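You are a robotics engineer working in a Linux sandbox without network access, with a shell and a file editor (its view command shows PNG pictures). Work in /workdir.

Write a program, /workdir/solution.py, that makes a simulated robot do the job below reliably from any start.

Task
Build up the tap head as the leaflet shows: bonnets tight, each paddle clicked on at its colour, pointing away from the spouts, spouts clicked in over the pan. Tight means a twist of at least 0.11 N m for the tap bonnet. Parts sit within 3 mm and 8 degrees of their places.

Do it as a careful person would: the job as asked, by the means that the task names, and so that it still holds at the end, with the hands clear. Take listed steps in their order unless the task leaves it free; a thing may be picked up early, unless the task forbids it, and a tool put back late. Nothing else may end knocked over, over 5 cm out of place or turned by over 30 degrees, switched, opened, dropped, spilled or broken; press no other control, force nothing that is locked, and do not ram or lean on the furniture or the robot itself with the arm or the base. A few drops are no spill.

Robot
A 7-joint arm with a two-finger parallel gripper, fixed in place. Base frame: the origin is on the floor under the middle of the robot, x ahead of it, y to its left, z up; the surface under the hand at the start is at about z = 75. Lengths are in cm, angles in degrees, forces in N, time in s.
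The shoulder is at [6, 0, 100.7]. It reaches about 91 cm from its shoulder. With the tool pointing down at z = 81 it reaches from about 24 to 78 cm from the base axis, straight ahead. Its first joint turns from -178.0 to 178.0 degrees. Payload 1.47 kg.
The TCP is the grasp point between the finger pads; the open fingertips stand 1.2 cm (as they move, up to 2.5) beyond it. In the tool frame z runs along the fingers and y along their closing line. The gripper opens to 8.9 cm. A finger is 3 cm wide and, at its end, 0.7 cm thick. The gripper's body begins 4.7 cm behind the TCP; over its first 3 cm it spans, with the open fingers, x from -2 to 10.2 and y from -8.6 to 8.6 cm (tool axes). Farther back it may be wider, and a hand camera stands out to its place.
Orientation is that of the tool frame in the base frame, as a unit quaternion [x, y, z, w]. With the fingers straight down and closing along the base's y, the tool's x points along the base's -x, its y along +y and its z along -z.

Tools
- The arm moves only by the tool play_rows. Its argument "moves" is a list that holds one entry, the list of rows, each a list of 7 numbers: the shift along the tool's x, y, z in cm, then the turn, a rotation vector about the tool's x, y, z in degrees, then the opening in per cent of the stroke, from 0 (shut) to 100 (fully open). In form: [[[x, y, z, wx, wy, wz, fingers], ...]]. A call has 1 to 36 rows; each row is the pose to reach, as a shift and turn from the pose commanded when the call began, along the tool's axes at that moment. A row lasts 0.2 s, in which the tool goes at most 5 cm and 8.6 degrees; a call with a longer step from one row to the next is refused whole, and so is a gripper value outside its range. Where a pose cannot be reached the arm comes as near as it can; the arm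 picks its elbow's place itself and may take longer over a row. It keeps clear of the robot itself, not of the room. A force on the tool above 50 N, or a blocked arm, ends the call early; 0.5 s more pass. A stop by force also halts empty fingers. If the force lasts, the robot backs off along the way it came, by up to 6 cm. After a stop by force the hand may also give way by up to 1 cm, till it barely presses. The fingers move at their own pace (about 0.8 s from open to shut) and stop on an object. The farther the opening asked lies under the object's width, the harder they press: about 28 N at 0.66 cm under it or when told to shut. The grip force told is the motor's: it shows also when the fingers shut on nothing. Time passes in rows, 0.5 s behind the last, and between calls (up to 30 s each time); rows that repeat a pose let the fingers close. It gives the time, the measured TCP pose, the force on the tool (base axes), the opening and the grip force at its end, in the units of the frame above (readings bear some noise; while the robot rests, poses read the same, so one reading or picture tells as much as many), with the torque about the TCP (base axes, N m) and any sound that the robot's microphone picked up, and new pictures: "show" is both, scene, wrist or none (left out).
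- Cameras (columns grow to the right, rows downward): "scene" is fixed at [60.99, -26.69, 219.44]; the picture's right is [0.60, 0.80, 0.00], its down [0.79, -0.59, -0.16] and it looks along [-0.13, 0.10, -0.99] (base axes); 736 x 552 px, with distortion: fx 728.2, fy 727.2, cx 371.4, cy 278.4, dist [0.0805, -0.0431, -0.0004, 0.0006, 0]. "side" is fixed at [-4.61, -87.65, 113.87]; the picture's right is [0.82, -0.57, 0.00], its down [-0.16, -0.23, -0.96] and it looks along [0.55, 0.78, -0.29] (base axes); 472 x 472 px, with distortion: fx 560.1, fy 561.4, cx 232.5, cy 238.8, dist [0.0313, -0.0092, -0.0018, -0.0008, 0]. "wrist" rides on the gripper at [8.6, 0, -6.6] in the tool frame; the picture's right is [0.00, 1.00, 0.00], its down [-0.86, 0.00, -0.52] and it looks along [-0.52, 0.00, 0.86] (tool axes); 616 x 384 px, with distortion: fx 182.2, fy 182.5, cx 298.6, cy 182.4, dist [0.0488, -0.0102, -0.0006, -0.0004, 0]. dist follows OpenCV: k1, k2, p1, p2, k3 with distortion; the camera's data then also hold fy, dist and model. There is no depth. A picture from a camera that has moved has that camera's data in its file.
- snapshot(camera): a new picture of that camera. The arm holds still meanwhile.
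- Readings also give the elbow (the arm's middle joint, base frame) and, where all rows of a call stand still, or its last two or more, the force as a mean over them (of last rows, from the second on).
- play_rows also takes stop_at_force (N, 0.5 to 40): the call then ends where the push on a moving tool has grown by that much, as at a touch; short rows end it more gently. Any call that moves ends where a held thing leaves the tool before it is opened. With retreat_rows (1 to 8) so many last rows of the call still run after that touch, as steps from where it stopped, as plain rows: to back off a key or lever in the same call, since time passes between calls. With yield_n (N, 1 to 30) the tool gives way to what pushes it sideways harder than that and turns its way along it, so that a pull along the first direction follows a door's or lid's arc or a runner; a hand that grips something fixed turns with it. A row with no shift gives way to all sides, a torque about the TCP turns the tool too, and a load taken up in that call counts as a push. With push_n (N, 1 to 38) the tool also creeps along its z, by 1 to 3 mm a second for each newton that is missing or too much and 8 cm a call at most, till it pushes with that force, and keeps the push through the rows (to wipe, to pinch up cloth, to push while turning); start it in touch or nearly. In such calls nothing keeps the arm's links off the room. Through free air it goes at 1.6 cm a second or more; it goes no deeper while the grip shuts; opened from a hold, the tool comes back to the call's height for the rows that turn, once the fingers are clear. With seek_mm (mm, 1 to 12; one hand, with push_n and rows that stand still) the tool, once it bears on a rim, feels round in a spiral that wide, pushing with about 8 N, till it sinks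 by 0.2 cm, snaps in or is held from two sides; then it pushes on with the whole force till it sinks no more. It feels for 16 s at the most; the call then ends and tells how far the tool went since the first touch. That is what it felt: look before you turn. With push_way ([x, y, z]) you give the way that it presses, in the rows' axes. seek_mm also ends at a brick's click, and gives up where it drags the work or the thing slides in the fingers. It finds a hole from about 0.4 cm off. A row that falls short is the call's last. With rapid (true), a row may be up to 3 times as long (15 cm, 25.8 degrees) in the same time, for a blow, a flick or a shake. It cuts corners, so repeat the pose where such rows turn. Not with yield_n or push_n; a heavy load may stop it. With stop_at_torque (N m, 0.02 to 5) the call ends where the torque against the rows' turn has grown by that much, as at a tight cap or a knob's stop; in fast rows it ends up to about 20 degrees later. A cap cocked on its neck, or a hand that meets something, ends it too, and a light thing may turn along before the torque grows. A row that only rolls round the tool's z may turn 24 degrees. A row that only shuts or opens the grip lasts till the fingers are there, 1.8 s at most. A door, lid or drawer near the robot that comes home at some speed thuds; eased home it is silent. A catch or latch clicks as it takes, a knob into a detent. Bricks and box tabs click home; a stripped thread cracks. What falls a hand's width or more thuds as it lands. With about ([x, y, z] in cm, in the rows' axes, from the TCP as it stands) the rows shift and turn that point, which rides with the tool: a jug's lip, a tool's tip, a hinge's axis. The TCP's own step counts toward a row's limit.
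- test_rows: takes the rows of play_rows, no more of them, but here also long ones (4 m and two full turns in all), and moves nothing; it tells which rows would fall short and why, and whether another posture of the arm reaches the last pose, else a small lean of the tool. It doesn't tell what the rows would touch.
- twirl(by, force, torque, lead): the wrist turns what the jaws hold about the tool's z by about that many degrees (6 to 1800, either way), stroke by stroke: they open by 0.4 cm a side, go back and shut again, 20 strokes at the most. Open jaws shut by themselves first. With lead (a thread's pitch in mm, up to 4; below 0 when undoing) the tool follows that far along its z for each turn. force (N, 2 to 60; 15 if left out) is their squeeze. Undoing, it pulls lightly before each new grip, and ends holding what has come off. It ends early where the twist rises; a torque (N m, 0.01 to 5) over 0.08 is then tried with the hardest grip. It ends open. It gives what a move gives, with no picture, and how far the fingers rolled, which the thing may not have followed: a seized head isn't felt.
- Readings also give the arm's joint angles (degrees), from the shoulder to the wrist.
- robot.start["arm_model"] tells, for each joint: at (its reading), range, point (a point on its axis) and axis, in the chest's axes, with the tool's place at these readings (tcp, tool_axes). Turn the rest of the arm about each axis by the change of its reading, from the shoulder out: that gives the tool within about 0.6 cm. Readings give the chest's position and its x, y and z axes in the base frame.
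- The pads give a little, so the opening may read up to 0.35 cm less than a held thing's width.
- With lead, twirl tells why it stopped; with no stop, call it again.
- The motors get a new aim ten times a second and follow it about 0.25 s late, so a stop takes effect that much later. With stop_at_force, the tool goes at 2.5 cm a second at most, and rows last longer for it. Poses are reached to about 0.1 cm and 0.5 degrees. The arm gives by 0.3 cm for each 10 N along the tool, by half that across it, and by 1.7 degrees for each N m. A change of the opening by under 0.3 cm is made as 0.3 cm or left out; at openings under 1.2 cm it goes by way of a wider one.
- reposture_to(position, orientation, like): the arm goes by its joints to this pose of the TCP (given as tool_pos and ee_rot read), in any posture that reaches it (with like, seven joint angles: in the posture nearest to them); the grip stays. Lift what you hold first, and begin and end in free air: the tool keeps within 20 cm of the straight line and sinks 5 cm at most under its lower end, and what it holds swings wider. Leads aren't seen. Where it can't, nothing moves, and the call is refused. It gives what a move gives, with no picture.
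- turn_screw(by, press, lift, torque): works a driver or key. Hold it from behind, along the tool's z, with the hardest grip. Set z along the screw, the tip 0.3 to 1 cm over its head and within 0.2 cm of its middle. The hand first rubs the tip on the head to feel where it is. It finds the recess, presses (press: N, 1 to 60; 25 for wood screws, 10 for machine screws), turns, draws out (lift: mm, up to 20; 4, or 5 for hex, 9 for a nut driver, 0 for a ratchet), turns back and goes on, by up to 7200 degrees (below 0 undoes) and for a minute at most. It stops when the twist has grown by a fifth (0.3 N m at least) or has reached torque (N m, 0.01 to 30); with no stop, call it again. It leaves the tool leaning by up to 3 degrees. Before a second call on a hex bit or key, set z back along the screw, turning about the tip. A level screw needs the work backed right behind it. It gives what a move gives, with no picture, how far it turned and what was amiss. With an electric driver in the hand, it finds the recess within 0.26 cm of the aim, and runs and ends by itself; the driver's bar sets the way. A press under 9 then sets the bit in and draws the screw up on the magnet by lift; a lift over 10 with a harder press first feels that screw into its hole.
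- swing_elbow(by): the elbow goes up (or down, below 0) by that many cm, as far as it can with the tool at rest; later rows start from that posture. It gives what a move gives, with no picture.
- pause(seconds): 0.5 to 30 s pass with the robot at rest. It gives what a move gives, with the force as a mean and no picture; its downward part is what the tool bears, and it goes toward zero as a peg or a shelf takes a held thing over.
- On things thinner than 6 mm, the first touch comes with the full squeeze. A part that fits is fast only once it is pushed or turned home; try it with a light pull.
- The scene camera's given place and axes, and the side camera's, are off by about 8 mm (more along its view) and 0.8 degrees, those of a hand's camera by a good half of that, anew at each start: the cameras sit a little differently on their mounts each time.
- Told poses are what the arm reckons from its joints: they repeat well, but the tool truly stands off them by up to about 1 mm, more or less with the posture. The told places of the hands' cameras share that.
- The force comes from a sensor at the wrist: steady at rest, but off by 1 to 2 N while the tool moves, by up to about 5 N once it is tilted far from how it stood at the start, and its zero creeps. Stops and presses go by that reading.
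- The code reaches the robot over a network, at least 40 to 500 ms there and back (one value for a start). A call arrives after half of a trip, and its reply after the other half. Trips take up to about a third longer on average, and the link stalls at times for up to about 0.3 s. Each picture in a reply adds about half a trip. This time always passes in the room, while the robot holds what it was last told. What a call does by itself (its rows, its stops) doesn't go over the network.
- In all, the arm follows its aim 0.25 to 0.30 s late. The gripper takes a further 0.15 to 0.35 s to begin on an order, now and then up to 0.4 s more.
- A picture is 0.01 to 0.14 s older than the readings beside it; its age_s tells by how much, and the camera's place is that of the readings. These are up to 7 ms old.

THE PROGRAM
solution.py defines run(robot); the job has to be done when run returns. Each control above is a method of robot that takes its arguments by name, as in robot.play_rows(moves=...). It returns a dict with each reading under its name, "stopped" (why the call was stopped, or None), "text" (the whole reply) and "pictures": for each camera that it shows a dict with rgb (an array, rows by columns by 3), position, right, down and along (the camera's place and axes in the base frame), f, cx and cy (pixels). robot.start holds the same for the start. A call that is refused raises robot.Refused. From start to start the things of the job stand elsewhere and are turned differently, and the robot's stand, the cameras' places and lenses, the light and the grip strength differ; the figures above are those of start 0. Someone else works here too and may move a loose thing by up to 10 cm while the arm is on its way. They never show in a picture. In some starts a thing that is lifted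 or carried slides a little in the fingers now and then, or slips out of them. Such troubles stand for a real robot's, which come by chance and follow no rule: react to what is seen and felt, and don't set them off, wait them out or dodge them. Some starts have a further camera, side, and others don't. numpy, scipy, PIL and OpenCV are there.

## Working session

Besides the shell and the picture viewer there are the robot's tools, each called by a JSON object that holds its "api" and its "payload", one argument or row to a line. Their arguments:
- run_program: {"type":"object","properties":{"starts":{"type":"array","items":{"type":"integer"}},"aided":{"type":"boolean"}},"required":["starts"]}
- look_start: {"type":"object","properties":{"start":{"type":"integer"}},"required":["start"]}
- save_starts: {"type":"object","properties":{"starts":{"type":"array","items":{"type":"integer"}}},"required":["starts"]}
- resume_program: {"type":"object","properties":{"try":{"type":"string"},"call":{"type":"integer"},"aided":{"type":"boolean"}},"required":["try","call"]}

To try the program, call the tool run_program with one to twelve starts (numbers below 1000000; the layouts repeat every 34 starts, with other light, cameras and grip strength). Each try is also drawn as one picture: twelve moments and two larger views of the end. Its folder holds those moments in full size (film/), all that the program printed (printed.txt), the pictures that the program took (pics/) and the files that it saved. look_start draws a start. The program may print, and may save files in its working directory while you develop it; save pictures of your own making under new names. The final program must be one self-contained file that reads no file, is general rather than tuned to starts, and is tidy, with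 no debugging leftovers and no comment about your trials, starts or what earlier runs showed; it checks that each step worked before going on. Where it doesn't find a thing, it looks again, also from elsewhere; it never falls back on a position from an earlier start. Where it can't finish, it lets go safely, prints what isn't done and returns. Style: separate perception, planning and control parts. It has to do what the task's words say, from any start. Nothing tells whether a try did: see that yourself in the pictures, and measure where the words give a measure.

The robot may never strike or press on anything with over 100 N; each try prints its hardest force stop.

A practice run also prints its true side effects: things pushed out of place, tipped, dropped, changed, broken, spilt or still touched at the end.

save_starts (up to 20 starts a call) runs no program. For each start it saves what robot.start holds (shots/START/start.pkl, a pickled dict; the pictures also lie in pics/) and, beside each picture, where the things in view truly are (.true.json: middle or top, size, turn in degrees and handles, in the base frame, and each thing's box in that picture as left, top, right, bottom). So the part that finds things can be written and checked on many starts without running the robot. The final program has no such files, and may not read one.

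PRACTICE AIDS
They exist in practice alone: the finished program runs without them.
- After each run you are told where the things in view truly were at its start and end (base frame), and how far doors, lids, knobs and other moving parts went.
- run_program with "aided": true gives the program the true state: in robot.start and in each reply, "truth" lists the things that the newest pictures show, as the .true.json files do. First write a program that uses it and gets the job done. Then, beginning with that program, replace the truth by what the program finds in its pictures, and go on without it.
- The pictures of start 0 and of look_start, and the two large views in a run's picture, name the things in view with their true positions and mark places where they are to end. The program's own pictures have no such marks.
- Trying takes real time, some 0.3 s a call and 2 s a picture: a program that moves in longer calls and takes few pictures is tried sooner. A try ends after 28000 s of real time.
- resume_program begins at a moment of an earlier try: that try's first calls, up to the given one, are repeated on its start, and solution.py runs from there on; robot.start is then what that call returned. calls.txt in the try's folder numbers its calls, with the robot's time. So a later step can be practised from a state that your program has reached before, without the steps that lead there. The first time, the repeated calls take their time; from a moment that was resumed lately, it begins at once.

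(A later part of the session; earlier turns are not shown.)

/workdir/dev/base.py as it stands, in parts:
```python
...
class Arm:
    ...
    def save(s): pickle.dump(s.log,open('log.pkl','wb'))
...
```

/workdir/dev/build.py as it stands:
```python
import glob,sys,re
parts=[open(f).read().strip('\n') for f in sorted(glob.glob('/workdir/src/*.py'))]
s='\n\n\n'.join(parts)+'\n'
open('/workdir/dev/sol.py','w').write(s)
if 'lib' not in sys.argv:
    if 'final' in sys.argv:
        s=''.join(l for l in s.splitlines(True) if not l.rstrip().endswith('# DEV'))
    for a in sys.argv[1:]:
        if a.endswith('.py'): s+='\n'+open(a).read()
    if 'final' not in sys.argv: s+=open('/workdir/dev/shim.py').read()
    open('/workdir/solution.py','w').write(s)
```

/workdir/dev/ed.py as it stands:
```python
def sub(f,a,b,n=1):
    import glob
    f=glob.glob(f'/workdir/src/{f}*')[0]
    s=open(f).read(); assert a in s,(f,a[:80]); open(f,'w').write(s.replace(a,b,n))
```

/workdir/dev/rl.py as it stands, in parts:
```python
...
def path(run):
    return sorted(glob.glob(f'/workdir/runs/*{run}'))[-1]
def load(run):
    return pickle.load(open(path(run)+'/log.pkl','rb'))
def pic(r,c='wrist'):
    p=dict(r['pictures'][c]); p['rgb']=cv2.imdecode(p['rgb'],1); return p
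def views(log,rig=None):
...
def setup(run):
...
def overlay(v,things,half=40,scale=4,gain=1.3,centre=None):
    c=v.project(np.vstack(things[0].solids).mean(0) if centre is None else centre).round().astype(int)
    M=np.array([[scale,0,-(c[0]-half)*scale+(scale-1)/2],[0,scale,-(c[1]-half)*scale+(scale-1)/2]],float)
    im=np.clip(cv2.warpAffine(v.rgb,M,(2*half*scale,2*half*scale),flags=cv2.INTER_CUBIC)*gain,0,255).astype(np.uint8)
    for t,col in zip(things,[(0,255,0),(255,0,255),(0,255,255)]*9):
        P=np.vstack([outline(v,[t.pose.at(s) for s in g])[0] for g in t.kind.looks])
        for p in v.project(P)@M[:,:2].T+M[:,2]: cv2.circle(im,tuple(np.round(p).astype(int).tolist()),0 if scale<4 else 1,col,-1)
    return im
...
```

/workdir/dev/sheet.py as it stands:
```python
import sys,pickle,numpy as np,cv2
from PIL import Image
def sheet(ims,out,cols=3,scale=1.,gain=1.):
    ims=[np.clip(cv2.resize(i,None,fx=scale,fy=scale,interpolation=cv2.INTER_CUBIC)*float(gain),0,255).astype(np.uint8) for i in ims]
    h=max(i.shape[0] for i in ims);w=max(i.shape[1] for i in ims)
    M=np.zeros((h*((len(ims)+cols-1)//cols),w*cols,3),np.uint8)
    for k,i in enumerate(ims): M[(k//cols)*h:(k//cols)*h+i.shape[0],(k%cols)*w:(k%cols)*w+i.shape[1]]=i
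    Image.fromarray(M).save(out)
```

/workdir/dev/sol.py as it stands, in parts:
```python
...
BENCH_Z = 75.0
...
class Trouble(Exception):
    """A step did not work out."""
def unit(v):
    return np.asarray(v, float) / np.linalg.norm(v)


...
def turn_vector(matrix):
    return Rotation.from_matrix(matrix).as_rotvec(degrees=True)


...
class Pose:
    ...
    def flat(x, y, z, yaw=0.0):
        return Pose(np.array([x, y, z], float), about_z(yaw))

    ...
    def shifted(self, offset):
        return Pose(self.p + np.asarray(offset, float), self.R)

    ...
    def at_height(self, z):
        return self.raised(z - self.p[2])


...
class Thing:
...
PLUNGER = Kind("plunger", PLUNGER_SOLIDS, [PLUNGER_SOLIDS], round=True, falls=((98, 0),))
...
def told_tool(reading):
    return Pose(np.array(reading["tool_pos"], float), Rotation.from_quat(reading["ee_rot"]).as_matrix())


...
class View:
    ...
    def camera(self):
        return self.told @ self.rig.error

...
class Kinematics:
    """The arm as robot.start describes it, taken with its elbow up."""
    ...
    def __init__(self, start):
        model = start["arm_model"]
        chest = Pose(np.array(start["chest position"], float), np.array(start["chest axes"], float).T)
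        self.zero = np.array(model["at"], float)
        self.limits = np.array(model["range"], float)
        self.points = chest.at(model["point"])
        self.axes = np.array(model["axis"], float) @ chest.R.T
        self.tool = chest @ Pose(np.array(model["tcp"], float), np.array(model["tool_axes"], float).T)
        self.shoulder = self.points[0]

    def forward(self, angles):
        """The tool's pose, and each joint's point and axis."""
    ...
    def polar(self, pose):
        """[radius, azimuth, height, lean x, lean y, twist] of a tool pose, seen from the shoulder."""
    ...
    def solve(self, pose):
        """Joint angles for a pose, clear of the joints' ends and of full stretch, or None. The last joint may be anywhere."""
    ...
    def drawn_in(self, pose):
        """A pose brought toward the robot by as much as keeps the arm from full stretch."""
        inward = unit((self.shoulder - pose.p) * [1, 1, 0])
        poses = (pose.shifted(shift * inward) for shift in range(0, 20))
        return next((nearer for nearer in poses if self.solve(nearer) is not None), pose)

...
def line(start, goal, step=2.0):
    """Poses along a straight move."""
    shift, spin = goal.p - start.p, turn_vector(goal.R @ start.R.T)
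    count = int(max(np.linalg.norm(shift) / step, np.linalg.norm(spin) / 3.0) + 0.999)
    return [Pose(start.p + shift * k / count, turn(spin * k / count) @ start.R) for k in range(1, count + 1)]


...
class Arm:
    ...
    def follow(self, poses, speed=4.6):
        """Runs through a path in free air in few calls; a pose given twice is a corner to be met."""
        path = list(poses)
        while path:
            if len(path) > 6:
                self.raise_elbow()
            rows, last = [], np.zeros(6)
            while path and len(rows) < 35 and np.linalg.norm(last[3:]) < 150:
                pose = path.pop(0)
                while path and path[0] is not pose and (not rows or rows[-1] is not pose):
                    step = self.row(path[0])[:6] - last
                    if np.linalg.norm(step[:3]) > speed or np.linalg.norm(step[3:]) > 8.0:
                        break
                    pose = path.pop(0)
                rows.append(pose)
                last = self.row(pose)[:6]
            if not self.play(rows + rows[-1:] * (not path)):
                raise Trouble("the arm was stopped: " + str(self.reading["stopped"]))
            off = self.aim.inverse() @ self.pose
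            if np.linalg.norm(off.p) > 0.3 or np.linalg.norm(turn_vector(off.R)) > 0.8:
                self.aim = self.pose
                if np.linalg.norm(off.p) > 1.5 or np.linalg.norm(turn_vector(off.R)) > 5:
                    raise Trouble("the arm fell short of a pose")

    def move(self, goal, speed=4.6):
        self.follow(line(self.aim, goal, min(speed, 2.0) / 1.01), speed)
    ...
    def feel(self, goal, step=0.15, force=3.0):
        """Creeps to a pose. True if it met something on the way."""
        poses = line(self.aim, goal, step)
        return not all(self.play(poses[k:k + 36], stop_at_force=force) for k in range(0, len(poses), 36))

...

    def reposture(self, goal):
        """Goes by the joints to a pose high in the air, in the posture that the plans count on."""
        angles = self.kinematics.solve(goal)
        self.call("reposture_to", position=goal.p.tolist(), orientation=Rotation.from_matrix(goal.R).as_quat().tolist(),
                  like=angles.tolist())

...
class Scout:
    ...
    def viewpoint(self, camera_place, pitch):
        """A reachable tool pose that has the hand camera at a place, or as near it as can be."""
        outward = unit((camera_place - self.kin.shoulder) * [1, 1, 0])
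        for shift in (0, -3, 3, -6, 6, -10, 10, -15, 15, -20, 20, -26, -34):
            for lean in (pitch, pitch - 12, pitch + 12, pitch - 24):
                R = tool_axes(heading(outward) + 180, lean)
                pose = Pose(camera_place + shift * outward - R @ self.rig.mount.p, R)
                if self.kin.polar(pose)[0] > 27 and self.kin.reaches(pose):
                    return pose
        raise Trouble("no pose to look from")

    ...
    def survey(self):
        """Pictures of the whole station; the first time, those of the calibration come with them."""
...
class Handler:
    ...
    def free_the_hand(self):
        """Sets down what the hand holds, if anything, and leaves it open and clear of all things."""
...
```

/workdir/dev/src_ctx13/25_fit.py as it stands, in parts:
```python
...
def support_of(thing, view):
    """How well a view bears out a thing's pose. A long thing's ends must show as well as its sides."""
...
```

```bash
cd /workdir && cat > /tmp/t3.py <<'E'
from rl import *
import glob,os,re
E=[];B=[]
for d in sorted(glob.glob('runs/0[2-4]*')):
    if not os.path.exists(d+'/log.pkl'): continue
    L=pickle.load(open(d+'/log.pkl','rb')); kin=Kinematics(L[0][2]); last=None
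    for i,(n,kw,r,w) in enumerate(L):
        if 'joint angles' not in r: continue
        t=r.get('text','')
        E.append(list(r['elbow'])+list(r['joint angles'])+list(kin.polar(told_tool(r))[:3]))
        m=re.search(r'out of reach.*',t)
        if m:
            why=re.search(r'\(row \d+: ([^;)]*)',m.group(0)); why=why.group(1) if why else m.group(0)[:80]
            if (d,why)!=last: print(d[5:],i,why[:60],np.round(r['joint angles']).astype(int).tolist(),np.round(r['elbow']).tolist(),kin.polar(told_tool(r))[:5].round().tolist(),w[-45:])
            last=(d,why)
E=np.array(E); np.save('/tmp/E.npy',E); print(len(E))
for lo,hi in ((-15,-8),(-8,-6),(-6,-4),(-4,-2),(-2,0)):
    s=E[(E[:,0]>=lo)&(E[:,0]<hi)]
    print(lo,hi,len(s), 'y hist',np.histogram(s[:,1],bins=range(-24,25,4))[0].tolist(), 'z',s[:,2].min().round() if len(s) else 0)
print('j2<-35',(E[:,4]<-35).sum(),'j2<-40',(E[:,4]<-40).sum())
E
dev/py /tmp/t3.py 2>&1 | tail -50
```

```text
034_start220 334 joint 1 at its end (1 is at the shoulder [175, -68, -91, 82, -81, 71, 35] [34.0, 3.0, 112.0] [70.0, 44.0, 96.0, 0.0, -25.0] ok_round>survey>untangle>fly>follow>play>call
034_start220 335 out of reach, approached as far as the arm can: row 1 [175, -68, -91, 82, -81, 71, 35] [34.0, 3.0, 112.0] [70.0, 44.0, 96.0, 0.0, -25.0] o_all>persist>look_round>survey>untangle>call
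034_start220 337 joint 1 at its end (1 is at the shoulder [176, -67, -91, 82, -81, 72, 35] [33.0, 3.0, 112.0] [70.0, 44.0, 97.0, -0.0, -25.0] ok_round>survey>untangle>fly>follow>play>call
034_start220 338 out of reach, approached as far as the arm can: row 1 [176, -67, -91, 82, -81, 72, 35] [33.0, 3.0, 112.0] [70.0, 44.0, 97.0, -0.0, -25.0] o_all>persist>look_round>survey>untangle>call
034_start220 340 joint 1 at its end (1 is at the shoulder [176, -65, -92, 81, -79, 71, 34] [33.0, 3.0, 113.0] [70.0, 44.0, 97.0, -0.0, -25.0] ok_round>survey>untangle>fly>follow>play>call
034_start220 341 out of reach, approached as far as the arm can: row 1 [176, -65, -92, 81, -79, 71, 34] [33.0, 3.0, 113.0] [70.0, 44.0, 97.0, -0.0, -25.0] o_all>persist>look_round>survey>untangle>call
034_start221 69 out of reach, approached as far as the arm can: row 1 [94, 0, -49, 147, 0, 19, 1] [10.0, 4.0, 130.0] [44.0, 45.0, 84.0, 0.0, -15.0] k_at>look_down>travel>follow>raise_elbow>call
034_start222 21 out of reach, approached as far as the arm can: row 1 [-43, -1, 44, 128, 1, 52, -119] [11.0, 0.0, 130.0] [44.0, 1.0, 90.0, 0.0, 0.0] look_round>survey>fly>follow>raise_elbow>call
034_start223 17 out of reach, approached as far as the arm can: row 1 [-84, 10, 42, 121, -9, 51, 8] [10.0, -9.0, 129.0] [48.0, -44.0, 89.0, 0.0, -0.0] te_head>calibrate>fly>follow>raise_elbow>call
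035_start224 17 out of reach, approached as far as the arm can: row 1 [37, 14, 13, 118, 30, 46, -96] [15.0, 8.0, 128.0] [53.0, 57.0, 88.0, 23.0, -10.0] te_head>calibrate>fly>follow>raise_elbow>call
035_start224 302 joint 7 at its end (1 is at the shoulder [-27, 81, 86, 141, -89, 56, -176] [34.0, -8.0, 105.0] [44.0, 69.0, 80.0, 16.0, -18.0] _aside>take>close_in>feel><genexpr>>play>call
035_start224 307 out of reach, approached as far as the arm can: row 1 [-27, 95, 96, 141, -90, 74, -176] [34.0, -8.0, 99.0] [44.0, 69.0, 84.0, 16.0, -18.0] e>travel>untangle>fly>follow>raise_elbow>call
035_start224 503 the arm would meet the robot's body [-68, -27, 175, 117, -54, 86, 142] [-0.0, 17.0, 124.0] [44.0, 80.0, 86.0, -68.0, -0.0] onnet>fetch>_dropping>travel>follow>play>call
035_start224 505 out of reach, approached as far as the arm can: row 1 [-62, -24, 169, 117, -53, 87, 138] [-1.0, 15.0, 126.0] [44.0, 80.0, 90.0, -68.0, -0.0] y>travel>untangle>fly>follow>raise_elbow>call
035_start224 606 joint 7 at its end (1 is at the shoulder [-27, 77, 84, 141, -88, 52, -175] [34.0, -8.0, 107.0] [44.0, 69.0, 80.0, 15.0, -18.0] _aside>take>close_in>feel><genexpr>>play>call
035_start224 611 out of reach, approached as far as the arm can: row 1 [-28, 90, 94, 141, -88, 68, -175] [34.0, -9.0, 101.0] [44.0, 69.0, 84.0, 15.0, -19.0] e>travel>untangle>fly>follow>raise_elbow>call
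035_start224 733 joint 7 at its end (1 is at the shoulder [-27, 80, 85, 141, -89, 55, -175] [34.0, -8.0, 106.0] [44.0, 69.0, 80.0, 16.0, -18.0] _aside>take>close_in>feel><genexpr>>play>call
035_start224 738 out of reach, approached as far as the arm can: row 1 [-27, 92, 95, 141, -89, 71, -176] [35.0, -9.0, 100.0] [44.0, 69.0, 84.0, 16.0, -18.0] e>travel>untangle>fly>follow>raise_elbow>call
035_start225 135 out of reach, approached as far as the arm can: row 1 [3, 0, -3, 96, 0, 83, 0] [11.0, 0.0, 130.0] [48.0, -0.0, 109.0, -0.0, -0.0] t>seat_grille>fetch>take>travel>untangle>call
035_start226 45 out of reach, approached as far as the arm can: row 1 [-46, -16, 64, 159, -13, 20, 79] [5.0, 7.0, 130.0] [36.0, 9.0, 81.0, -17.0, -11.0] n>travel>untangle>fly>follow>raise_elbow>call
035_start227 32 out of reach, approached as far as the arm can: row 1 [46, -12, 3, 137, 1, 45, 0] [5.0, -0.0, 130.0] [43.0, 49.0, 94.0, -0.0, -10.0] look_round>survey>fly>follow>raise_elbow>call
035_start228 169 out of reach, approached as far as the arm can: row 1 [46, 5, -44, 120, 5, 46, -4] [13.0, 2.0, 130.0] [52.0, 3.0, 94.0, -0.0, -10.0] look_round>survey>fly>follow>raise_elbow>call
035_start229 52 out of reach, approached as far as the arm can: row 1 [63, -21, 24, 166, -2, 22, 41] [1.0, -4.0, 130.0] [33.0, 81.0, 83.0, -8.0, -12.0] pan>fetch>take>travel>follow>raise_elbow>call
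036_start224 1 out of reach, approached as far as the arm can: row 1 [-117, 28, 166, 150, -9, 47, 7] [3.0, -9.0, 129.0] [36.0, 48.0, 94.0, 0.0, -10.0] periment>untangle>fly>follow>raise_elbow>call
038_start231 66 out of reach, approached as far as the arm can: row 1 [24, -9, -41, 158, 33, 23, -93] [7.0, -3.0, 130.0] [36.0, -11.0, 81.0, 17.0, -11.0] k_at>look_down>travel>follow>raise_elbow>call
038_start232 19 out of reach, approached as far as the arm can: row 1 [-41, 16, 49, 123, 19, 41, -88] [17.0, -4.0, 128.0] [51.0, 13.0, 88.0, 23.0, -10.0] te_head>calibrate>fly>follow>raise_elbow>call
038_start234 19 out of reach, approached as far as the arm can: row 1 [-31, 22, 27, 108, 19, 52, -99] [20.0, -6.0, 126.0] [55.0, 1.0, 88.0, 25.0, -5.0] te_head>calibrate>fly>follow>raise_elbow>call
038_start236 21 out of reach, approached as far as the arm can: row 1 [-17, 20, 18, 110, 25, 50, -97] [20.0, -3.0, 127.0] [56.0, 7.0, 88.0, 24.0, -7.0] te_head>calibrate>fly>follow>raise_elbow>call
040_start188 43 out of reach, approached as far as the arm can: row 1 [-43, -15, 67, 158, -13, 20, 78] [5.0, 7.0, 130.0] [36.0, 15.0, 81.0, -17.0, -11.0] n>travel>untangle>fly>follow>raise_elbow>call
040_start189 37 out of reach, approached as far as the arm can: row 1 [-26, -31, 14, 152, 10, 49, -8] [-3.0, 6.0, 128.0] [35.0, -12.0, 94.0, 0.0, -10.0] look_round>survey>fly>follow>raise_elbow>call
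040_start210 64 out of reach, approached as far as the arm can: row 1 [-39, 3, 51, 147, -45, 28, 99] [12.0, 0.0, 130.0] [41.0, 8.0, 81.0, -17.0, -11.0] ings>look_down>travel>follow>raise_elbow>call
040_start230 80 out of reach, approached as far as the arm can: row 1 [26, -14, -43, 150, -14, 42, 0] [5.0, -5.0, 130.0] [35.0, -16.0, 85.0, -0.0, 0.0] le>fetch>carry>travel>follow>raise_elbow>call
040_start231 66 out of reach, approached as far as the arm can: row 1 [25, -9, -42, 158, 32, 23, -92] [7.0, -4.0, 130.0] [36.0, -12.0, 81.0, 17.0, -11.0] k_at>look_down>travel>follow>raise_elbow>call
040_start232 19 out of reach, approached as far as the arm can: row 1 [-41, 15, 48, 123, 19, 41, -88] [17.0, -4.0, 128.0] [51.0, 13.0, 88.0, 23.0, -10.0] te_head>calibrate>fly>follow>raise_elbow>call
040_start233 32 out of reach, approached as far as the arm can: row 1 [4, 4, 52, 122, -5, 46, 4] [11.0, 4.0, 130.0] [51.0, 55.0, 94.0, -0.0, -10.0] look_round>survey>fly>follow>raise_elbow>call
040_start234 19 out of reach, approached as far as the arm can: row 1 [-30, 22, 26, 108, 20, 52, -99] [20.0, -6.0, 126.0] [55.0, 1.0, 88.0, 25.0, -5.0] te_head>calibrate>fly>follow>raise_elbow>call
041_start238 45 out of reach, approached as far as the arm can: row 1 [-37, -9, 44, 158, -31, 22, 91] [8.0, 3.0, 130.0] [36.0, 1.0, 81.0, -17.0, -11.0] ings>look_down>travel>follow>raise_elbow>call
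041_start239 47 out of reach, approached as far as the arm can: row 1 [25, -18, -32, 166, 24, 23, -88] [3.0, -5.0, 130.0] [31.0, 3.0, 81.0, 17.0, -11.0] n>travel>untangle>fly>follow>raise_elbow>call
041_start240 45 out of reach, approached as far as the arm can: row 1 [-46, -10, 80, 153, -23, 21, 84] [7.0, 7.0, 130.0] [39.0, 28.0, 81.0, -17.0, -11.0] n>travel>untangle>fly>follow>raise_elbow>call
041_start241 47 out of reach, approached as far as the arm can: row 1 [30, -9, -41, 158, 32, 23, -92] [7.0, -3.0, 130.0] [36.0, -5.0, 81.0, 17.0, -11.0] ings>look_down>travel>follow>raise_elbow>call
041_start242 62 out of reach, approached as far as the arm can: row 1 [29, -19, -37, 167, 20, 22, -86] [3.0, -6.0, 130.0] [31.0, 2.0, 81.0, 17.0, -10.0] ings>look_down>travel>follow>raise_elbow>call
041_start242 255 the arm would meet the robot's body [-55, -45, 13, 160, 11, 54, -9] [-3.0, 14.0, 125.0] [29.0, -42.0, 94.0, -0.0, -10.0] ersist>look_round>survey>fly>follow>play>call
041_start243 47 out of reach, approached as far as the arm can: row 1 [-2, 16, 43, 136, 16, 24, -76] [18.0, 3.0, 128.0] [48.0, 45.0, 81.0, 16.0, -12.0] ings>look_down>travel>follow>raise_elbow>call
45852
-15 -8 658 y hist [5, 9, 24, 53, 99, 199, 131, 138, 0, 0, 0, 0] z 112.0
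-8 -6 349 y hist [0, 2, 10, 20, 65, 144, 64, 44, 0, 0, 0, 0] z 119.0
-6 -4 461 y hist [6, 5, 11, 24, 66, 184, 89, 39, 22, 0, 0, 0] z 91.0
-4 -2 586 y hist [0, 1, 7, 20, 68, 221, 180, 35, 14, 19, 0, 0] z 91.0
-2 0 947 y hist [0, 2, 13, 25, 100, 430, 275, 52, 17, 15, 7, 0] z 98.0
j2<-35 1751 j2<-40 1275
```

View /workdir/start0/pics/000_scene.png

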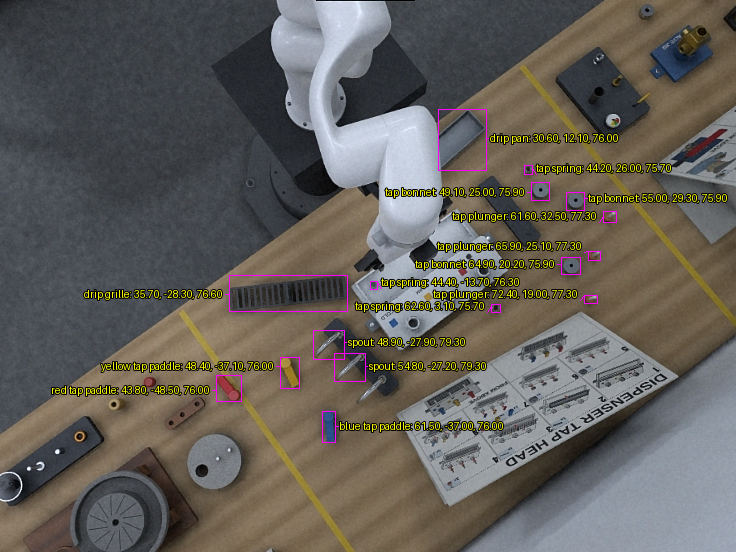

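```bash
cd /workdir && cat > /tmp/t4.py <<'E'
from rl import *
E=np.load('/tmp/E.npy')
im=np.full((600,600,3),255,np.uint8)
P=lambda x,y:(int(300-y*10),int(300-x*10))
for k in range(-30,31,10): cv2.line(im,P(k,-30),P(k,30),(220,220,220)); cv2.line(im,P(-30,k),P(30,k),(220,220,220)); cv2.putText(im,f'x{k}',P(k,29),0,.4,(0,0,0)); cv2.putText(im,f'y{k}',P(-29,k),0,.4,(0,0,0))
for e in E: cv2.circle(im,P(e[0],e[1]),1,(200,0,0) if e[2]>115 else (0,160,0),-1)
for x,y in ((-2.8,14.5),(-0.3,17),(-5.3,11.4)): cv2.circle(im,P(x,y),4,(0,0,255),-1)
cv2.imwrite('v/a.png',im)
log=load('041_start242'); kin=Kinematics(log[0][2])
print(kin.forward(np.array(log[255][2]['joint angles']))[1].round(1), log[255][2]['elbow'])
print({k:v for k,v in log[0][2].items() if k not in('pictures','truth','text','arm_model')}); print(log[0][2]['arm_model'].keys())
E
dev/py /tmp/t4.py
```

```text
[[  6.    0.  100.7]
 [  6.    0.  100.7]
 [ -5.8  16.9 121.6]
 [ -2.8  14.5 125.2]
 [ 20.1 -10.8 117. ]
 [ 20.1 -10.8 117. ]
 [ 26.  -17.9 108.7]] [-2.79, 14.49, 125.2]
{'stopped': None, 'clock': 0.0, 'tool_pos': [38.95, -3.13, 107.6], 'ee_rot': [0.0, 1.0, 0.002, 0.0], 'ft_force': [0.0, 0.0, 0.0], 'moment': [0.0, 0.0, 0.0], 'opening': 8.88, 'grip_force': 0.1, 'joint angles': [-84.4, -55.8, 46.5, 122.5, 37.6, 100.4, 134.0], 'elbow': [7.59, 22.49, 120.2], 'chest position': [-0.01, -0.0, 100.7], 'chest axes': [[1.0, 0.0004, 0.0], [-0.0004, 1.0, 0.0], [0.0, 0.0, 1.0]]}
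dict_keys(['at', 'range', 'point', 'axis', 'slides', 'tcp', 'tool_axes'])
```

View /workdir/v/a.png

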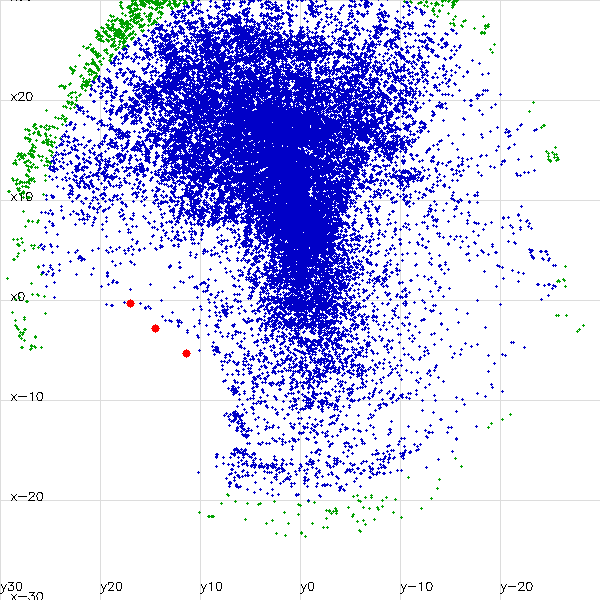

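View /workdir/start0/pics/000_side.png

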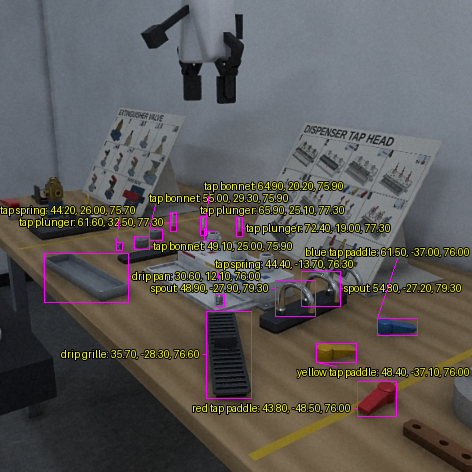

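```bash
cd /workdir && cat > /tmp/t5.py <<'E'
from rl import *
import glob,os,re
post=np.array([-13,21.]); rows=[]
for d in sorted(glob.glob('runs/03[0-9]*')+glob.glob('runs/04*')):
    if not os.path.exists(d+'/log.pkl'): continue
    L=pickle.load(open(d+'/log.pkl','rb')); kin=Kinematics(L[0][2])
    for i,(n,kw,r,w) in enumerate(L):
        if 'joint angles' not in r: continue
        pose=told_tool(r); po=kin.polar(pose)
        if po[0]>36 or po[1]>-5: continue
        a=kin.solve(pose)
        if a is None: continue
        e=kin.forward(a)[1][3]; dn=np.linalg.norm(e[:2]-post)
        if dn<14: rows.append((round(dn,1),round(np.linalg.norm(np.array(r['elbow'][:2])-post),1),d[5:],i,po[:3].round().tolist(),w[-40:]))
rows.sort(); seen=set()
for r in rows:
    if (r[2],r[3]//6) in seen: continue
    seen.add((r[2],r[3]//6)); print(*r)
    if len(seen)>28: break
print(len(rows))
E
dev/py /tmp/t5.py; cat dev/resume.py dev/exp.py dev/resume.txt
```

```text
5.0 15.1 032_start116 90 [20.0, -46.0, 89.0] ook_at>look_down>travel>follow>play>call
5.2 16.8 034_start218 899 [28.0, -44.0, 93.0] t>look_round>survey>fly>follow>play>call
5.2 17.5 034_start218 643 [27.0, -44.0, 93.0] t>look_round>survey>fly>follow>play>call
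6.0 22.3 031_start208 169 [28.0, -43.0, 93.0] t>look_round>survey>fly>follow>play>call
6.1 15.1 041_start239 226 [28.0, -43.0, 93.0] t>look_round>survey>fly>follow>play>call
6.7 16.9 034_start223 385 [29.0, -50.0, 93.0] t>look_round>survey>fly>follow>play>call
7.0 15.2 034_start216 400 [27.0, -36.0, 93.0] t>look_round>survey>fly>follow>play>call
7.3 15.3 035_start227 198 [28.0, -38.0, 93.0] t>look_round>survey>fly>follow>play>call
7.4 15.9 041_start241 238 [27.0, -36.0, 93.0] h>look_round>survey>fly>follow>play>call
7.5 15.6 034_start218 477 [27.0, -35.0, 93.0] t>look_round>survey>fly>follow>play>call
7.6 15.6 031_start211 542 [28.0, -38.0, 93.0] vey>untangle>fly>follow>raise_elbow>call
7.8 16.1 032_start116 213 [27.0, -35.0, 93.0] t>look_round>survey>fly>follow>play>call
9.1 15.0 032_start189 104 [28.0, -65.0, 93.0] t>look_round>survey>fly>follow>play>call
9.3 31.3 035_start226 915 [28.0, -31.0, 93.0] t>look_round>survey>fly>follow>play>call
9.4 30.0 035_start226 1144 [28.0, -31.0, 93.0] t>look_round>survey>fly>follow>play>call
9.5 14.5 035_start226 507 [28.0, -31.0, 93.0] vel>untangle>fly>follow>raise_elbow>call
9.5 14.6 035_start226 790 [28.0, -31.0, 93.0] me>persist>trace>travel>follow>play>call
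9.5 14.6 035_start226 792 [28.0, -31.0, 93.0] vel>untangle>fly>follow>raise_elbow>call
9.5 15.1 035_start226 942 [28.0, -31.0, 93.0] me>persist>trace>travel>follow>play>call
9.5 15.5 034_start222 874 [28.0, -31.0, 93.0] t>look_round>survey>fly>follow>play>call
9.5 16.8 035_start226 1146 [28.0, -31.0, 93.0] vey>untangle>fly>follow>raise_elbow>call
9.5 28.3 035_start226 186 [28.0, -31.0, 93.0] t>look_round>survey>fly>follow>play>call
9.5 28.9 034_start222 650 [28.0, -31.0, 93.0] t>look_round>survey>fly>follow>play>call
9.6 14.6 034_start219 625 [28.0, -31.0, 93.0] t>look_round>survey>fly>follow>play>call
9.6 14.7 035_start226 304 [28.0, -31.0, 93.0] me>persist>trace>travel>follow>play>call
9.6 14.7 035_start226 652 [28.0, -31.0, 93.0] me>persist>trace>travel>follow>play>call
9.6 18.2 031_start213 328 [28.0, -31.0, 93.0] vey>untangle>fly>follow>raise_elbow>call
9.7 20.3 034_start220 273 [27.0, -40.0, 94.0] h>look_round>survey>fly>follow>play>call
9.9 17.3 034_start216 134 [21.0, -29.0, 86.0] etch>take>travel>follow>raise_elbow>call
115

# ---- dev: resume a recorded try with the job's state rebuilt ----
import pickle as _pk, glob as _gl
def resumed_job(robot, name, first):
    d = sorted(_gl.glob(f'/workdir/runs/*{name}'))[-1]
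    start = dict(_pk.load(open(d + '/log.pkl', 'rb'))[0][2]); now = robot.start
    robot.start = start; job = Job(robot); robot.start = now
    arm, rig = job.arm, job.arm.rig
    rig.error, rig.wood, rig.white, rig.mount, hp, hc = [Pose(*x) if isinstance(x, list) else x for x in _pk.load(open(d + '/calib.pkl', 'rb'))]
    arm.mounts = [rig.mount] * 30; arm.reading = now; arm.aim = told_tool(now); arm.grip = now['opening'] - (1.0 if now['grip_force'] > 5 else 0)
    job.head = job.scout.head = Head(hp, hc); job.stock = Stock(job.head, [Thing(TAP_HEAD, hp)], unknown=np.zeros(Grid.SHAPE, np.float32)); job.hands = Handler(arm, job.stock)
    steps = job.steps()
    while steps and first not in steps[0][0]:
        what, step = steps.pop(0)
        if what.startswith('fitting'): job.stock.fixed.append(step.args[0])
        if what.startswith('tight'): step.args[0].pose = step.args[0].pose.raised(THREAD_END_Z - THREAD_START_Z)
    return job, steps
def run(robot):
    name, first, *count = open('/workdir/dev/resume.txt').read().strip().split('|')
    job, steps = resumed_job(robot, name, first)
    if 'experiment' in globals(): return experiment(job, steps)
    job.hands.free_the_hand(); job.look_round()
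    for step in steps[:int(count[0]) if count else 99]:
        if not job.persist(*step): break
    job.stand_clear(); print('resumed run ends')
def experiment(job, steps):
    arm = job.arm
    def show(tag):
        r = arm.robot.snapshot(camera='wrist'); tool = arm.pose
        t = min((t for t in r['truth'] if t['name'] == 'spout'), key=lambda t: np.linalg.norm(t['centre'] - tool.p))
        print(tag, 'tool', job.head.pose.local(tool.p).round(2), 'spout', job.head.pose.local(np.array(t['centre'])).round(2), {k: v for k, v in t.items() if k not in ('centre', 'box', 'name')}, arm.opening)
    show('start')
    spout = Thing(SPOUT, job.head.spot(SOCKET_X, 8.5, SPOUT_Z)); hands = job.hands
    hands.part, hands.grasp = spout, all_grasps(SPOUT, 0)[0]; arm.grip = 0.0
    seat = spout.pose @ hands.grasp.tool; print('seat', job.head.pose.local(seat.p).round(2))
    press = arm.press
    def pressing(*a, **k): press(*a, **k); show('pressed')
    arm.press = pressing
    try: hands.insert(seat, 0.5, 0.95, beyond=0.6)
    except Trouble as e: print(e)
    show('end')
038_start234|fitting the spout of the red
```

```bash
cd /workdir && cat > /tmp/e.py <<'E'
from ed import sub
sub('80','self.kin.polar(pose)[0] > 27 and','self.kin.polar(pose)[0] > 32 and')
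sub('70','''                if np.linalg.norm(off.p) > 1.5 or np.linalg.norm(turn_vector(off.R)) > 5:
                    raise Trouble("the arm fell short of a pose")
''','''                if np.linalg.norm(off.p) > 1.5 or np.linalg.norm(turn_vector(off.R)) > 5:
                    self.free_elbow()
                    raise Trouble("the arm fell short of a pose")
''')
sub('70','''    def reposture(self, goal):
''','''    def free_elbow(self):
        """Takes the hand up and outward, and so the elbow forward, if the robot's own body was in the way."""
        if "robot's body" in self.reading["text"]:
            outward = unit((self.aim.p - self.kinematics.shoulder) * [1, 1, 0])
            goal = self.aim.shifted(14 * outward).at_height(max(self.aim.p[2], BENCH_Z + 19))
            self.feel(self.kinematics.drawn_in(goal), 0.6, 5.0)

    def reposture(self, goal):
''')
E
dev/py /tmp/e.py; cat > dev/exp.py <<'E'
def experiment(job, steps):
    arm = job.arm; kin = arm.kinematics
    def show(tag): print(tag, kin.polar(arm.pose).round(), arm.reading['joint angles'], arm.reading['elbow'])
    show('start')
    try: job.hands.free_the_hand()
    except Trouble as e: print(e)
    show('after')
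    for k in range(5):
        try: vs = job.scout.survey(); print('survey', [round(kin.polar(v.tool)[0]) for v in vs])
        except Trouble as e: print(e)
        show(k)
E
dev/py - <<'E'
from rl import *
setup('041_start242')
E
echo "041_start242|fitting the spring of the blue" > dev/resume.txt; python dev/build.py dev/resume.py dev/exp.py
```

```text
(no output)
```

{"api": "resume_program", "payload": {
  "try": "041_start242",
  "call": 255
}}

```text
start 242: the program ran to its end; ended at 553 s after 106 calls; force stops 0; side effects: none; picture: runs/042_start242/film.png
truly, at the start (base frame, cm): drip pan middle [29.8, 20.2, 76.0], turned -84.0 degrees; drip grille middle [31.9, -6.8, 76.6], turned 123.0 degrees; tap plunger middle [42.1, 39.2, 77.3], turned 111.0 degrees; tap spring middle [39.9, 6.9, 76.3], turned 107.0 degrees; tap plunger middle [62.6, 19.2, 77.3], turned 77.0 degrees; tap spring middle [28.2, 47.9, 75.7], turned 54.0 degrees; tap plunger middle [51.7, 45.6, 77.3], turned 155.0 degrees; tap spring middle [44.2, 47.1, 75.7], turned 131.0 degrees; tap bonnet middle [36.5, 38.7, 75.9], turned 151.0 degrees; red tap paddle middle [27.8, -29.2, 76.0], turned -35.0 degrees; spout middle [46.0, -18.9, 79.3], turned -6.0 degrees; tap bonnet middle [51.0, 36.8, 75.9], turned 101.0 degrees; yellow tap paddle middle [42.9, -32.8, 76.0], turned 171.0 degrees; spout middle [51.9, -19.5, 79.3], turned -6.0 degrees; tap bonnet middle [56.6, 33.1, 75.9], turned 49.0 degrees; blue tap paddle middle [53.2, -32.8, 76.0], turned -6.0 degrees
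truly, at the end (base frame, cm): drip pan middle [40.4, 5.9, 76.6], turned -90.0 degrees; drip grille middle [40.3, 6.0, 77.6], turned 90.0 degrees; tap plunger middle [50.6, 6.0, 81.9], turned 71.0 degrees; tap spring middle [50.5, 14.6, 81.5], turned 18.0 degrees; tap plunger middle [50.6, 14.6, 81.9], turned 42.0 degrees; tap spring middle [50.6, 6.1, 81.5], turned -2.0 degrees; tap plunger middle [50.5, -2.4, 81.9], turned 129.0 degrees; tap spring middle [52.3, 30.9, 75.7], turned 51.0 degrees; tap bonnet middle [36.5, 38.7, 75.9], turned 151.0 degrees; red tap paddle middle [27.8, -29.2, 76.0], turned -35.0 degrees; spout middle [46.0, -18.9, 79.3], turned -6.0 degrees; tap bonnet middle [51.0, 36.8, 75.9], turned 101.0 degrees; yellow tap paddle middle [42.9, -32.8, 76.0], turned 171.0 degrees; spout middle [51.9, -19.5, 79.3], turned -6.0 degrees; tap bonnet middle [56.6, 33.1, 75.9], turned 49.0 degrees; blue tap paddle middle [53.2, -32.8, 76.0], turned -6.0 degrees
real 60 cpu 2 | [106] 4 [ 45. -48.  94.   0. -10. 180.] [-45.4, -9.2, -3.0, 134.7, -0.5, 44.2, 0.4] [6.09, -0.52, 130.5]
```

```bash
cd /workdir && cat runs/042_start242/out.txt | cut -c1-200; sed -n 140,230p runs/041_start243/out.txt | grep -v took | head -5; grep -B4 -A8 "not where it was" runs/041_start243/out.txt | cut -c1-150 | head -70
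```

```text
[0] start [ 29. -42.  94.  -0. -10. 180.] [-55.0, -44.6, 12.7, 160.3, 11.2, 53.9, -8.9] [-2.8, 14.51, 125.19]
[3] the arm fell short of a pose
[3] after [ 43. -42.  94.  -0. -10. 180.] [-58.8, -12.4, 16.5, 136.7, 4.6, 45.2, -3.3] [6.6, 1.89, 130.41]
[26] survey [55, 45, 43, 50, 62, 48, 34, 34, 33, 39]
[26] 0 [ 39. -52.  94.   0. -10. 180.] [-38.9, -21.7, -12.4, 145.6, -6.2, 46.0, 4.4] [0.59, 2.91, 129.79]
[46] survey [53, 44, 38, 42, 54, 40, 34, 32, 32, 39]
[46] 1 [ 39. -58.  94.  -0. -10. 180.] [-39.2, -22.3, -17.8, 145.5, -10.2, 46.3, 8.2] [-0.02, 2.91, 129.7]
[66] survey [51, 44, 45, 55, 65, 52, 40, 33, 33, 35]
[66] 2 [ 35. -42.  94.   0. -10. 180.] [-33.0, -30.1, -8.6, 152.1, -5.5, 48.0, 4.2] [-3.0, 4.9, 128.69]
[86] survey [47, 37, 37, 46, 60, 48, 32, 33, 34, 33]
[86] 3 [ 33. -56.  93.   0. -22. 180.] [-51.2, -42.4, -5.9, 167.2, -6.8, 33.2, 4.8] [-4.4, 12.11, 125.9]
[106] survey [57, 47, 43, 49, 60, 49, 34, 33, 34, 45]
[106] 4 [ 45. -48.  94.   0. -10. 180.] [-45.4, -9.2, -3.0, 134.7, -0.5, 44.2, 0.4] [6.09, -0.52, 130.5]
[654]   seen blue paddle 0.76 [-0.02  0.04] [59.69 13.13 76.08]
[657]   seen blue paddle 0.76 [-0.    0.02] [59.69 13.14 76.08]
[690]   seen blue paddle 0.82 [-0.01 -0.02] [57.99  8.4  75.02]
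[693]   seen blue paddle 0.83 [0.03 0.  ] [58.02  8.4  75.02]
[701]   down 0.16
[153]   fitted grille 0.87 [-0.05  0.    0.  ] 0.4
[153] fitting the plunger of the red valve
[155]   seen plunger 0.35 [0.56 0.1 ] [32.82 67.51 75.02]
[158]   seen plunger 0.24 [-0.27  0.29] [32.55 67.8  75.02]
[158] While fitting the plunger of the red valve: the plunger is not where it was
[184]   seen plunger 0.53 [0.04 0.07] [20.59 68.91 75.02]
[187]   seen plunger 0.43 [ 0.03 -0.01] [20.62 68.9  75.02]
[189]   took plunger 0 0 0.54 23.7 [ 70.  78.  80.  -0.  -0. 180.]
[195]   down -0.0
[200] fitting the plunger of the yellow valve
[202]   seen plunger 0.28 [0.1  0.47] [46.71 56.01 75.02]
[202] While fitting the plunger of the yellow valve: the plunger is not where it was
[228]   seen plunger 0.37 [0.52 0.08] [32.76 67.55 75.02]
[231]   seen plunger 0.37 [-0.43 -0.15] [32.33 67.4  75.02]
[233]   took plunger 0 0 0.54 24.0 [ 72.  69.  80.   1. -12. 183.]
[239]   down -0.05
[244] fitting the plunger of the blue valve
[246]   seen plunger 0.29 [0.03 0.45] [46.64 56.06 75.02]
[249]   seen plunger 0.19 [-0.04  0.02] [46.6  56.07 75.02]
[249] While fitting the plunger of the blue valve: the plunger is not where it was
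[275]   seen plunger 0.38 [0.03 0.02] [46.69 55.62 75.02]
[278]   seen plunger 0.38 [-0.   -0.04] [46.69 55.59 75.02]
[280]   took plunger 0 0 0.54 23.3 [ 69.  54.  80.   0.   0. 134.]
[286]   down 2.24
[287]   seek [-0.03 -0.08  0.03] stopped in row 4: it sank and bears again, or is held from two sides; 
[292] fitting the spring of the red valve
[296]   seen spring 0.83 [-0.01  0.06] [14.88 66.07 75.  ]
[299]   seen spring 0.45 [0. 0.] [14.88 66.07 75.  ]
--
[307]   down -0.14
[312] fitting the spring of the yellow valve
[316]   seen spring 0.84 [-0.1  -0.04] [45.82 60.36 75.  ]
[319]   seen spring 0.07 [0. 0.] [45.82 60.36 75.  ]
[319] While fitting the spring of the yellow valve: the spring is not where it was
[349]   seen spring 0.88 [ 0.   -0.03] [41.53 63.1  75.  ]
[352]   seen spring 0.32 [0. 0.] [41.53 63.1  75.  ]
[354]   took spring 0 0 1.5 19.3 [ 72.  60.  78.   8.  -9. 220.]
[360]   down 2.73
[361]   seek [-0.33 -0.42 -0.31] None
[366] fitting the spring of the blue valve
[370]   seen spring 0.86 [0.05 0.04] [57.46 49.12 75.  ]
[373]   seen spring 0.36 [0. 0.] [57.46 49.12 75.  ]
```

```bash
cd /workdir && cat src/25_fit.py; grep -n "def refit" -A32 src/30_bench.py; cat > /tmp/t6.py <<'E'
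from rl import *
ims=[]
for run,i,p,q in (('041_start243',155,[32.3,67.5],[32.82,67.51]),('041_start243',158,[32.3,67.5],[32.55,67.8]),('041_start243',202,[46.7,55.6],[46.71,56.01]),('041_start243',249,[46.7,55.6],[46.6,56.07]),('041_start242',142,[42.05,39.2],[42.51,39.14]),('041_start242',145,[42.05,39.2],[42.01,39.18])):
    log,vs,rig,head=setup(run); v=next(v for v in vs if v.i==i)
    T=[Thing(PLUNGER,Pose.flat(*x,head.pose.p[2])) for x in (p,q)]
    ims+= [overlay(v,T[:0]+T[:1],half=35,scale=5,centre=np.r_[p,76.5])[:,:],]
    ims[-1]=np.hstack([overlay(v,[],half=35,scale=4,centre=np.r_[p,76.5]),overlay(v,T,half=35,scale=4,centre=np.r_[p,76.5])])
    print(run,i,[round(support_of(t,v),2) for t in T], (v.camera.p-np.r_[p,75]).round(1))
cv2.imwrite('v/a.png',np.vstack([np.hstack(ims[k:k+2]) for k in (0,2,4)])[...,::-1])
E
python dev/build.py lib; dev/py /tmp/t6.py
```

```text
# =============================================================================
# Perception: fitting a thing's outline to pictures
# =============================================================================

def outline(view, solids):
    """Points on the outline of some convex solids that a view shows, and their outward pixel directions."""
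    eye = view.camera.p

    def flatten(points):
        return (points[:, :2] - eye[:2]) / np.maximum(eye[2] - points[:, 2:], 0.5) * view.focal[0]

    hulls = [solid[cv2.convexHull(flatten(solid).astype(np.float32), returnPoints=False)[:, 0]] for solid in solids]
    points, normals = [], []
    for hull in hulls:
        loop = np.vstack([hull, hull[:1]])
        lengths = np.r_[0, np.cumsum(np.linalg.norm(np.diff(flatten(loop), axis=0), axis=1))]
        marks = np.arange(0.7, lengths[-1] - 0.1, 1.5)
        here, ahead = (np.stack([np.interp(m, lengths, c) for c in loop.T], 1) for m in (marks, marks + 0.1))
        bare = np.ones(len(here), bool)
        for other in hulls:
            if other is not hull:
                corners = flatten(other)
                sides = np.roll(corners, -1, 0) - corners
                inward = sides[:, ::-1] * [-1, 1] / (np.linalg.norm(sides, axis=1, keepdims=True) + 1e-9)
                bare &= (flatten(here) @ inward.T - (corners * inward).sum(1)).min(1) < -0.3
        along = view.project(ahead) - view.project(here)
        points.append(here[bare])
        normals.append((along[:, ::-1] * [-1, 1] / (np.linalg.norm(along, axis=1, keepdims=True) + 1e-9))[bare])
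    points, normals = np.vstack(points), np.vstack(normals)
    pixels = view.project(points)
    shown = np.all([lookup(view.map("open"), pixels + t * normals) > 0.99 for t in (-2, 3)], 0)
    return points[shown], normals[shown]


def edge_profiles(view, pixels, normals, offsets):
    """How much each offset along each normal looks like an edge; changes of hue count most."""
    inner, outer = (lookup(view.rgb, pixels[:, None] + normals[:, None] * (offsets + shift)[:, None])
                    for shift in (-0.9, 0.9))
    grey = (inner - outer).mean(-1, keepdims=True)
    contrast = np.linalg.norm(inner - outer - grey, axis=-1) + 0.3 * np.abs(grey[..., 0])
    return np.tanh(contrast / (0.25 * view.map("level")))


def fit_outline(kind, pose, views, freedoms, rounds=2):
    """Moves a pose till the thing's outline lies on edges. Gives the pose and how well edges bear it out.

    Each freedom is (shift, turn) in the base frame: the farthest that the pose may be off in that way.
    """
    def moved(pose, amounts):
        shift, spin = np.tensordot(amounts, freedoms, 1)
        return Pose(pose.p + shift, turn(spin) @ pose.R)

    freedoms = np.array(freedoms, float)
    count, support = len(freedoms), 0.0
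    if count < 4:
        lattice, sizes = np.array(list(product(np.linspace(-1, 1, 9), repeat=count))), (1.0, 0.3, 0.09)
    else:
        lattice, sizes = np.random.default_rng(0).uniform(-1, 1, (1500, count)), np.geomspace(0.7, 0.07, 6)
        lattice[0] = 0.0
    for _ in range(rounds):
        seen = []
        for view in views:
            groups = kind.looks_from(pose.local(view.camera.p))
            points, normals = map(np.vstack, zip(*(outline(view, [pose.at(s) for s in group]) for group in groups)))
            pixels, own = view.project(points), pose.local(points)
            slopes = [((view.project(moved(pose, 0.1 * e).at(own)) - pixels) * normals).sum(1) * 10 for e in np.eye(count)]
            seen.append((view, pixels, normals, np.array(slopes).T))
        slopes = np.vstack([s[3] for s in seen])
        if len(slopes) < 10:
            return pose, 0.0
        reach = np.ceil(1.4 * np.abs(slopes).sum(1).max())
        offsets = np.arange(-reach, reach + 0.1, 0.25)
        edges = np.vstack([edge_profiles(*s[:3], offsets) for s in seen if len(s[1])]).astype(np.float32)
        amounts = np.zeros(count)
        for size in sizes:
            blur = max(2.4, size * np.percentile(np.abs(slopes), 90) * 0.7)
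            smooth = cv2.GaussianBlur(edges, (0, 0), blur, sigmaY=1e-3)
            trials = amounts + size * lattice
            columns = np.clip(np.round((trials @ slopes.T + reach) * 4).astype(int), 0, len(offsets) - 1)
            scores = smooth[np.arange(len(slopes)), columns].mean(1)
            best = np.argmax(scores - 0.005 * (trials ** 2).sum(1))
            amounts, support = trials[best], float(scores[best])
        pose, freedoms = moved(pose, amounts), freedoms * 0.4
    return pose, support


def on_bench(kind, on_end, shift, spin):
    """The freedoms of a thing that rests on something level."""
    still = np.zeros(3)
    ways = [([shift, 0, 0], still), ([0, shift, 0], still)]
    return ways if kind.round and on_end else ways + [(still, spin * UP)]


def in_space(thing, shift):
    """The freedoms of a thing that may lie in any way; it turns about its middle."""
    lever = thing.middle - thing.pose.p
    angle = shift / np.linalg.norm(np.vstack(thing.solids) - thing.middle, axis=1).max()
    return [(shift * axis, np.zeros(3)) for axis in np.eye(3)] \
        + [(np.cross(lever, angle * axis), np.degrees(angle * axis)) for axis in np.eye(3)]


def support_of(thing, view):
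    """How well a view bears out a thing's pose. A long thing's ends must show as well as its sides."""
    pose, support = fit_outline(thing.kind, thing.pose, [view], on_bench(thing.kind, True, 0.08, 0.3), 1)
    if thing.kind in (PAN, GRILLE):
        points, normals = outline(view, [pose.at(solid) for solid in thing.kind.looks[0]])
        ends = np.abs(pose.local(points)[:, 0]) < thing.kind.looks[0][0][:, 0].max() - 0.3
        if ends.sum() > 8:
            edges = edge_profiles(view, view.project(points[ends]), normals[ends], np.arange(-1.0, 1.1, 0.5))
            print("   ends", round(support, 2), round(float(edges.mean(0).max()), 2))  # DEV
            return min(support, float(edges.mean(0).max()))
    return support


416:    def refit(self, thing, views, shift):
417-        """Fits a loose part's pose to close views. Gives how well the last of them bears it out."""
418-        if thing.witnesses:
419-            fit = refit_stray if len(views) == 1 else fit_stray
420-            thing.pose = fit(thing, views + thing.witnesses, self.things, 0.3).pose
421-            return max(support_of(thing, view) for view in views)
422-        elif thing.kind is SPRING:
423-            if len(views) == 1:
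424-                middle = thing.middle
425-                found = self.check_springs(views[0], Pose.flat(*middle[:2], middle[2] - 0.7), shift, shift)
426-                if not found:
427-                    return 0.0
428-                nearest = min(found, key=lambda spring: np.linalg.norm(spring.middle - middle))
429-                thing.pose, thing.support = nearest.pose, nearest.support
430-                self.loose[self.loose.index(nearest)] = thing
431-                return thing.support
432-        elif thing.kind is GRILLE and thing.bottom > BENCH_Z + 0.5:
433-            seen = match_shading(thing, views[0], 0.2)
434-            thing.pose = seen.pose
435-            return seen.support
436-        elif thing.kind is SPOUT:
437-            rack = min(self.racks, key=lambda t: np.linalg.norm(t.pose.p - thing.pose.p))
438-            hole = rack.pose.inverse() @ thing.pose
439-            rack.pose, _ = fit_outline(RACK, rack.pose, views, on_bench(RACK, True, shift, 3.0))
440-            thing.pose, _ = fit_outline(SPOUT, rack.pose @ hole, views, [(np.zeros(3), 8 * UP)])
441-        else:
442-            spin = 3.0 if thing.kind in (PAN, GRILLE) else 10.0
443-            thing.pose, _ = fit_outline(thing.kind, thing.pose, views, on_bench(thing.kind, thing.on_end, shift, spin))
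444-        thing.support = support_of(thing, views[-1])
445-        return thing.support
446-
447-
041_start243 155 [0.46, 0.35] [-0.   0.1 16.4]
041_start243 158 [0.36, 0.24] [ 2.5  6.3 19.2]
041_start243 202 [0.38, 0.28] [ 0.1 -0.1 16.4]
041_start243 249 [0.37, 0.19] [ 8.6 -0.1 17.6]
041_start242 142 [0.45, 0.31] [-0.1 -0.1 16.9]
041_start242 145 [0.42, 0.43] [ 6.4  6.  18. ]
```

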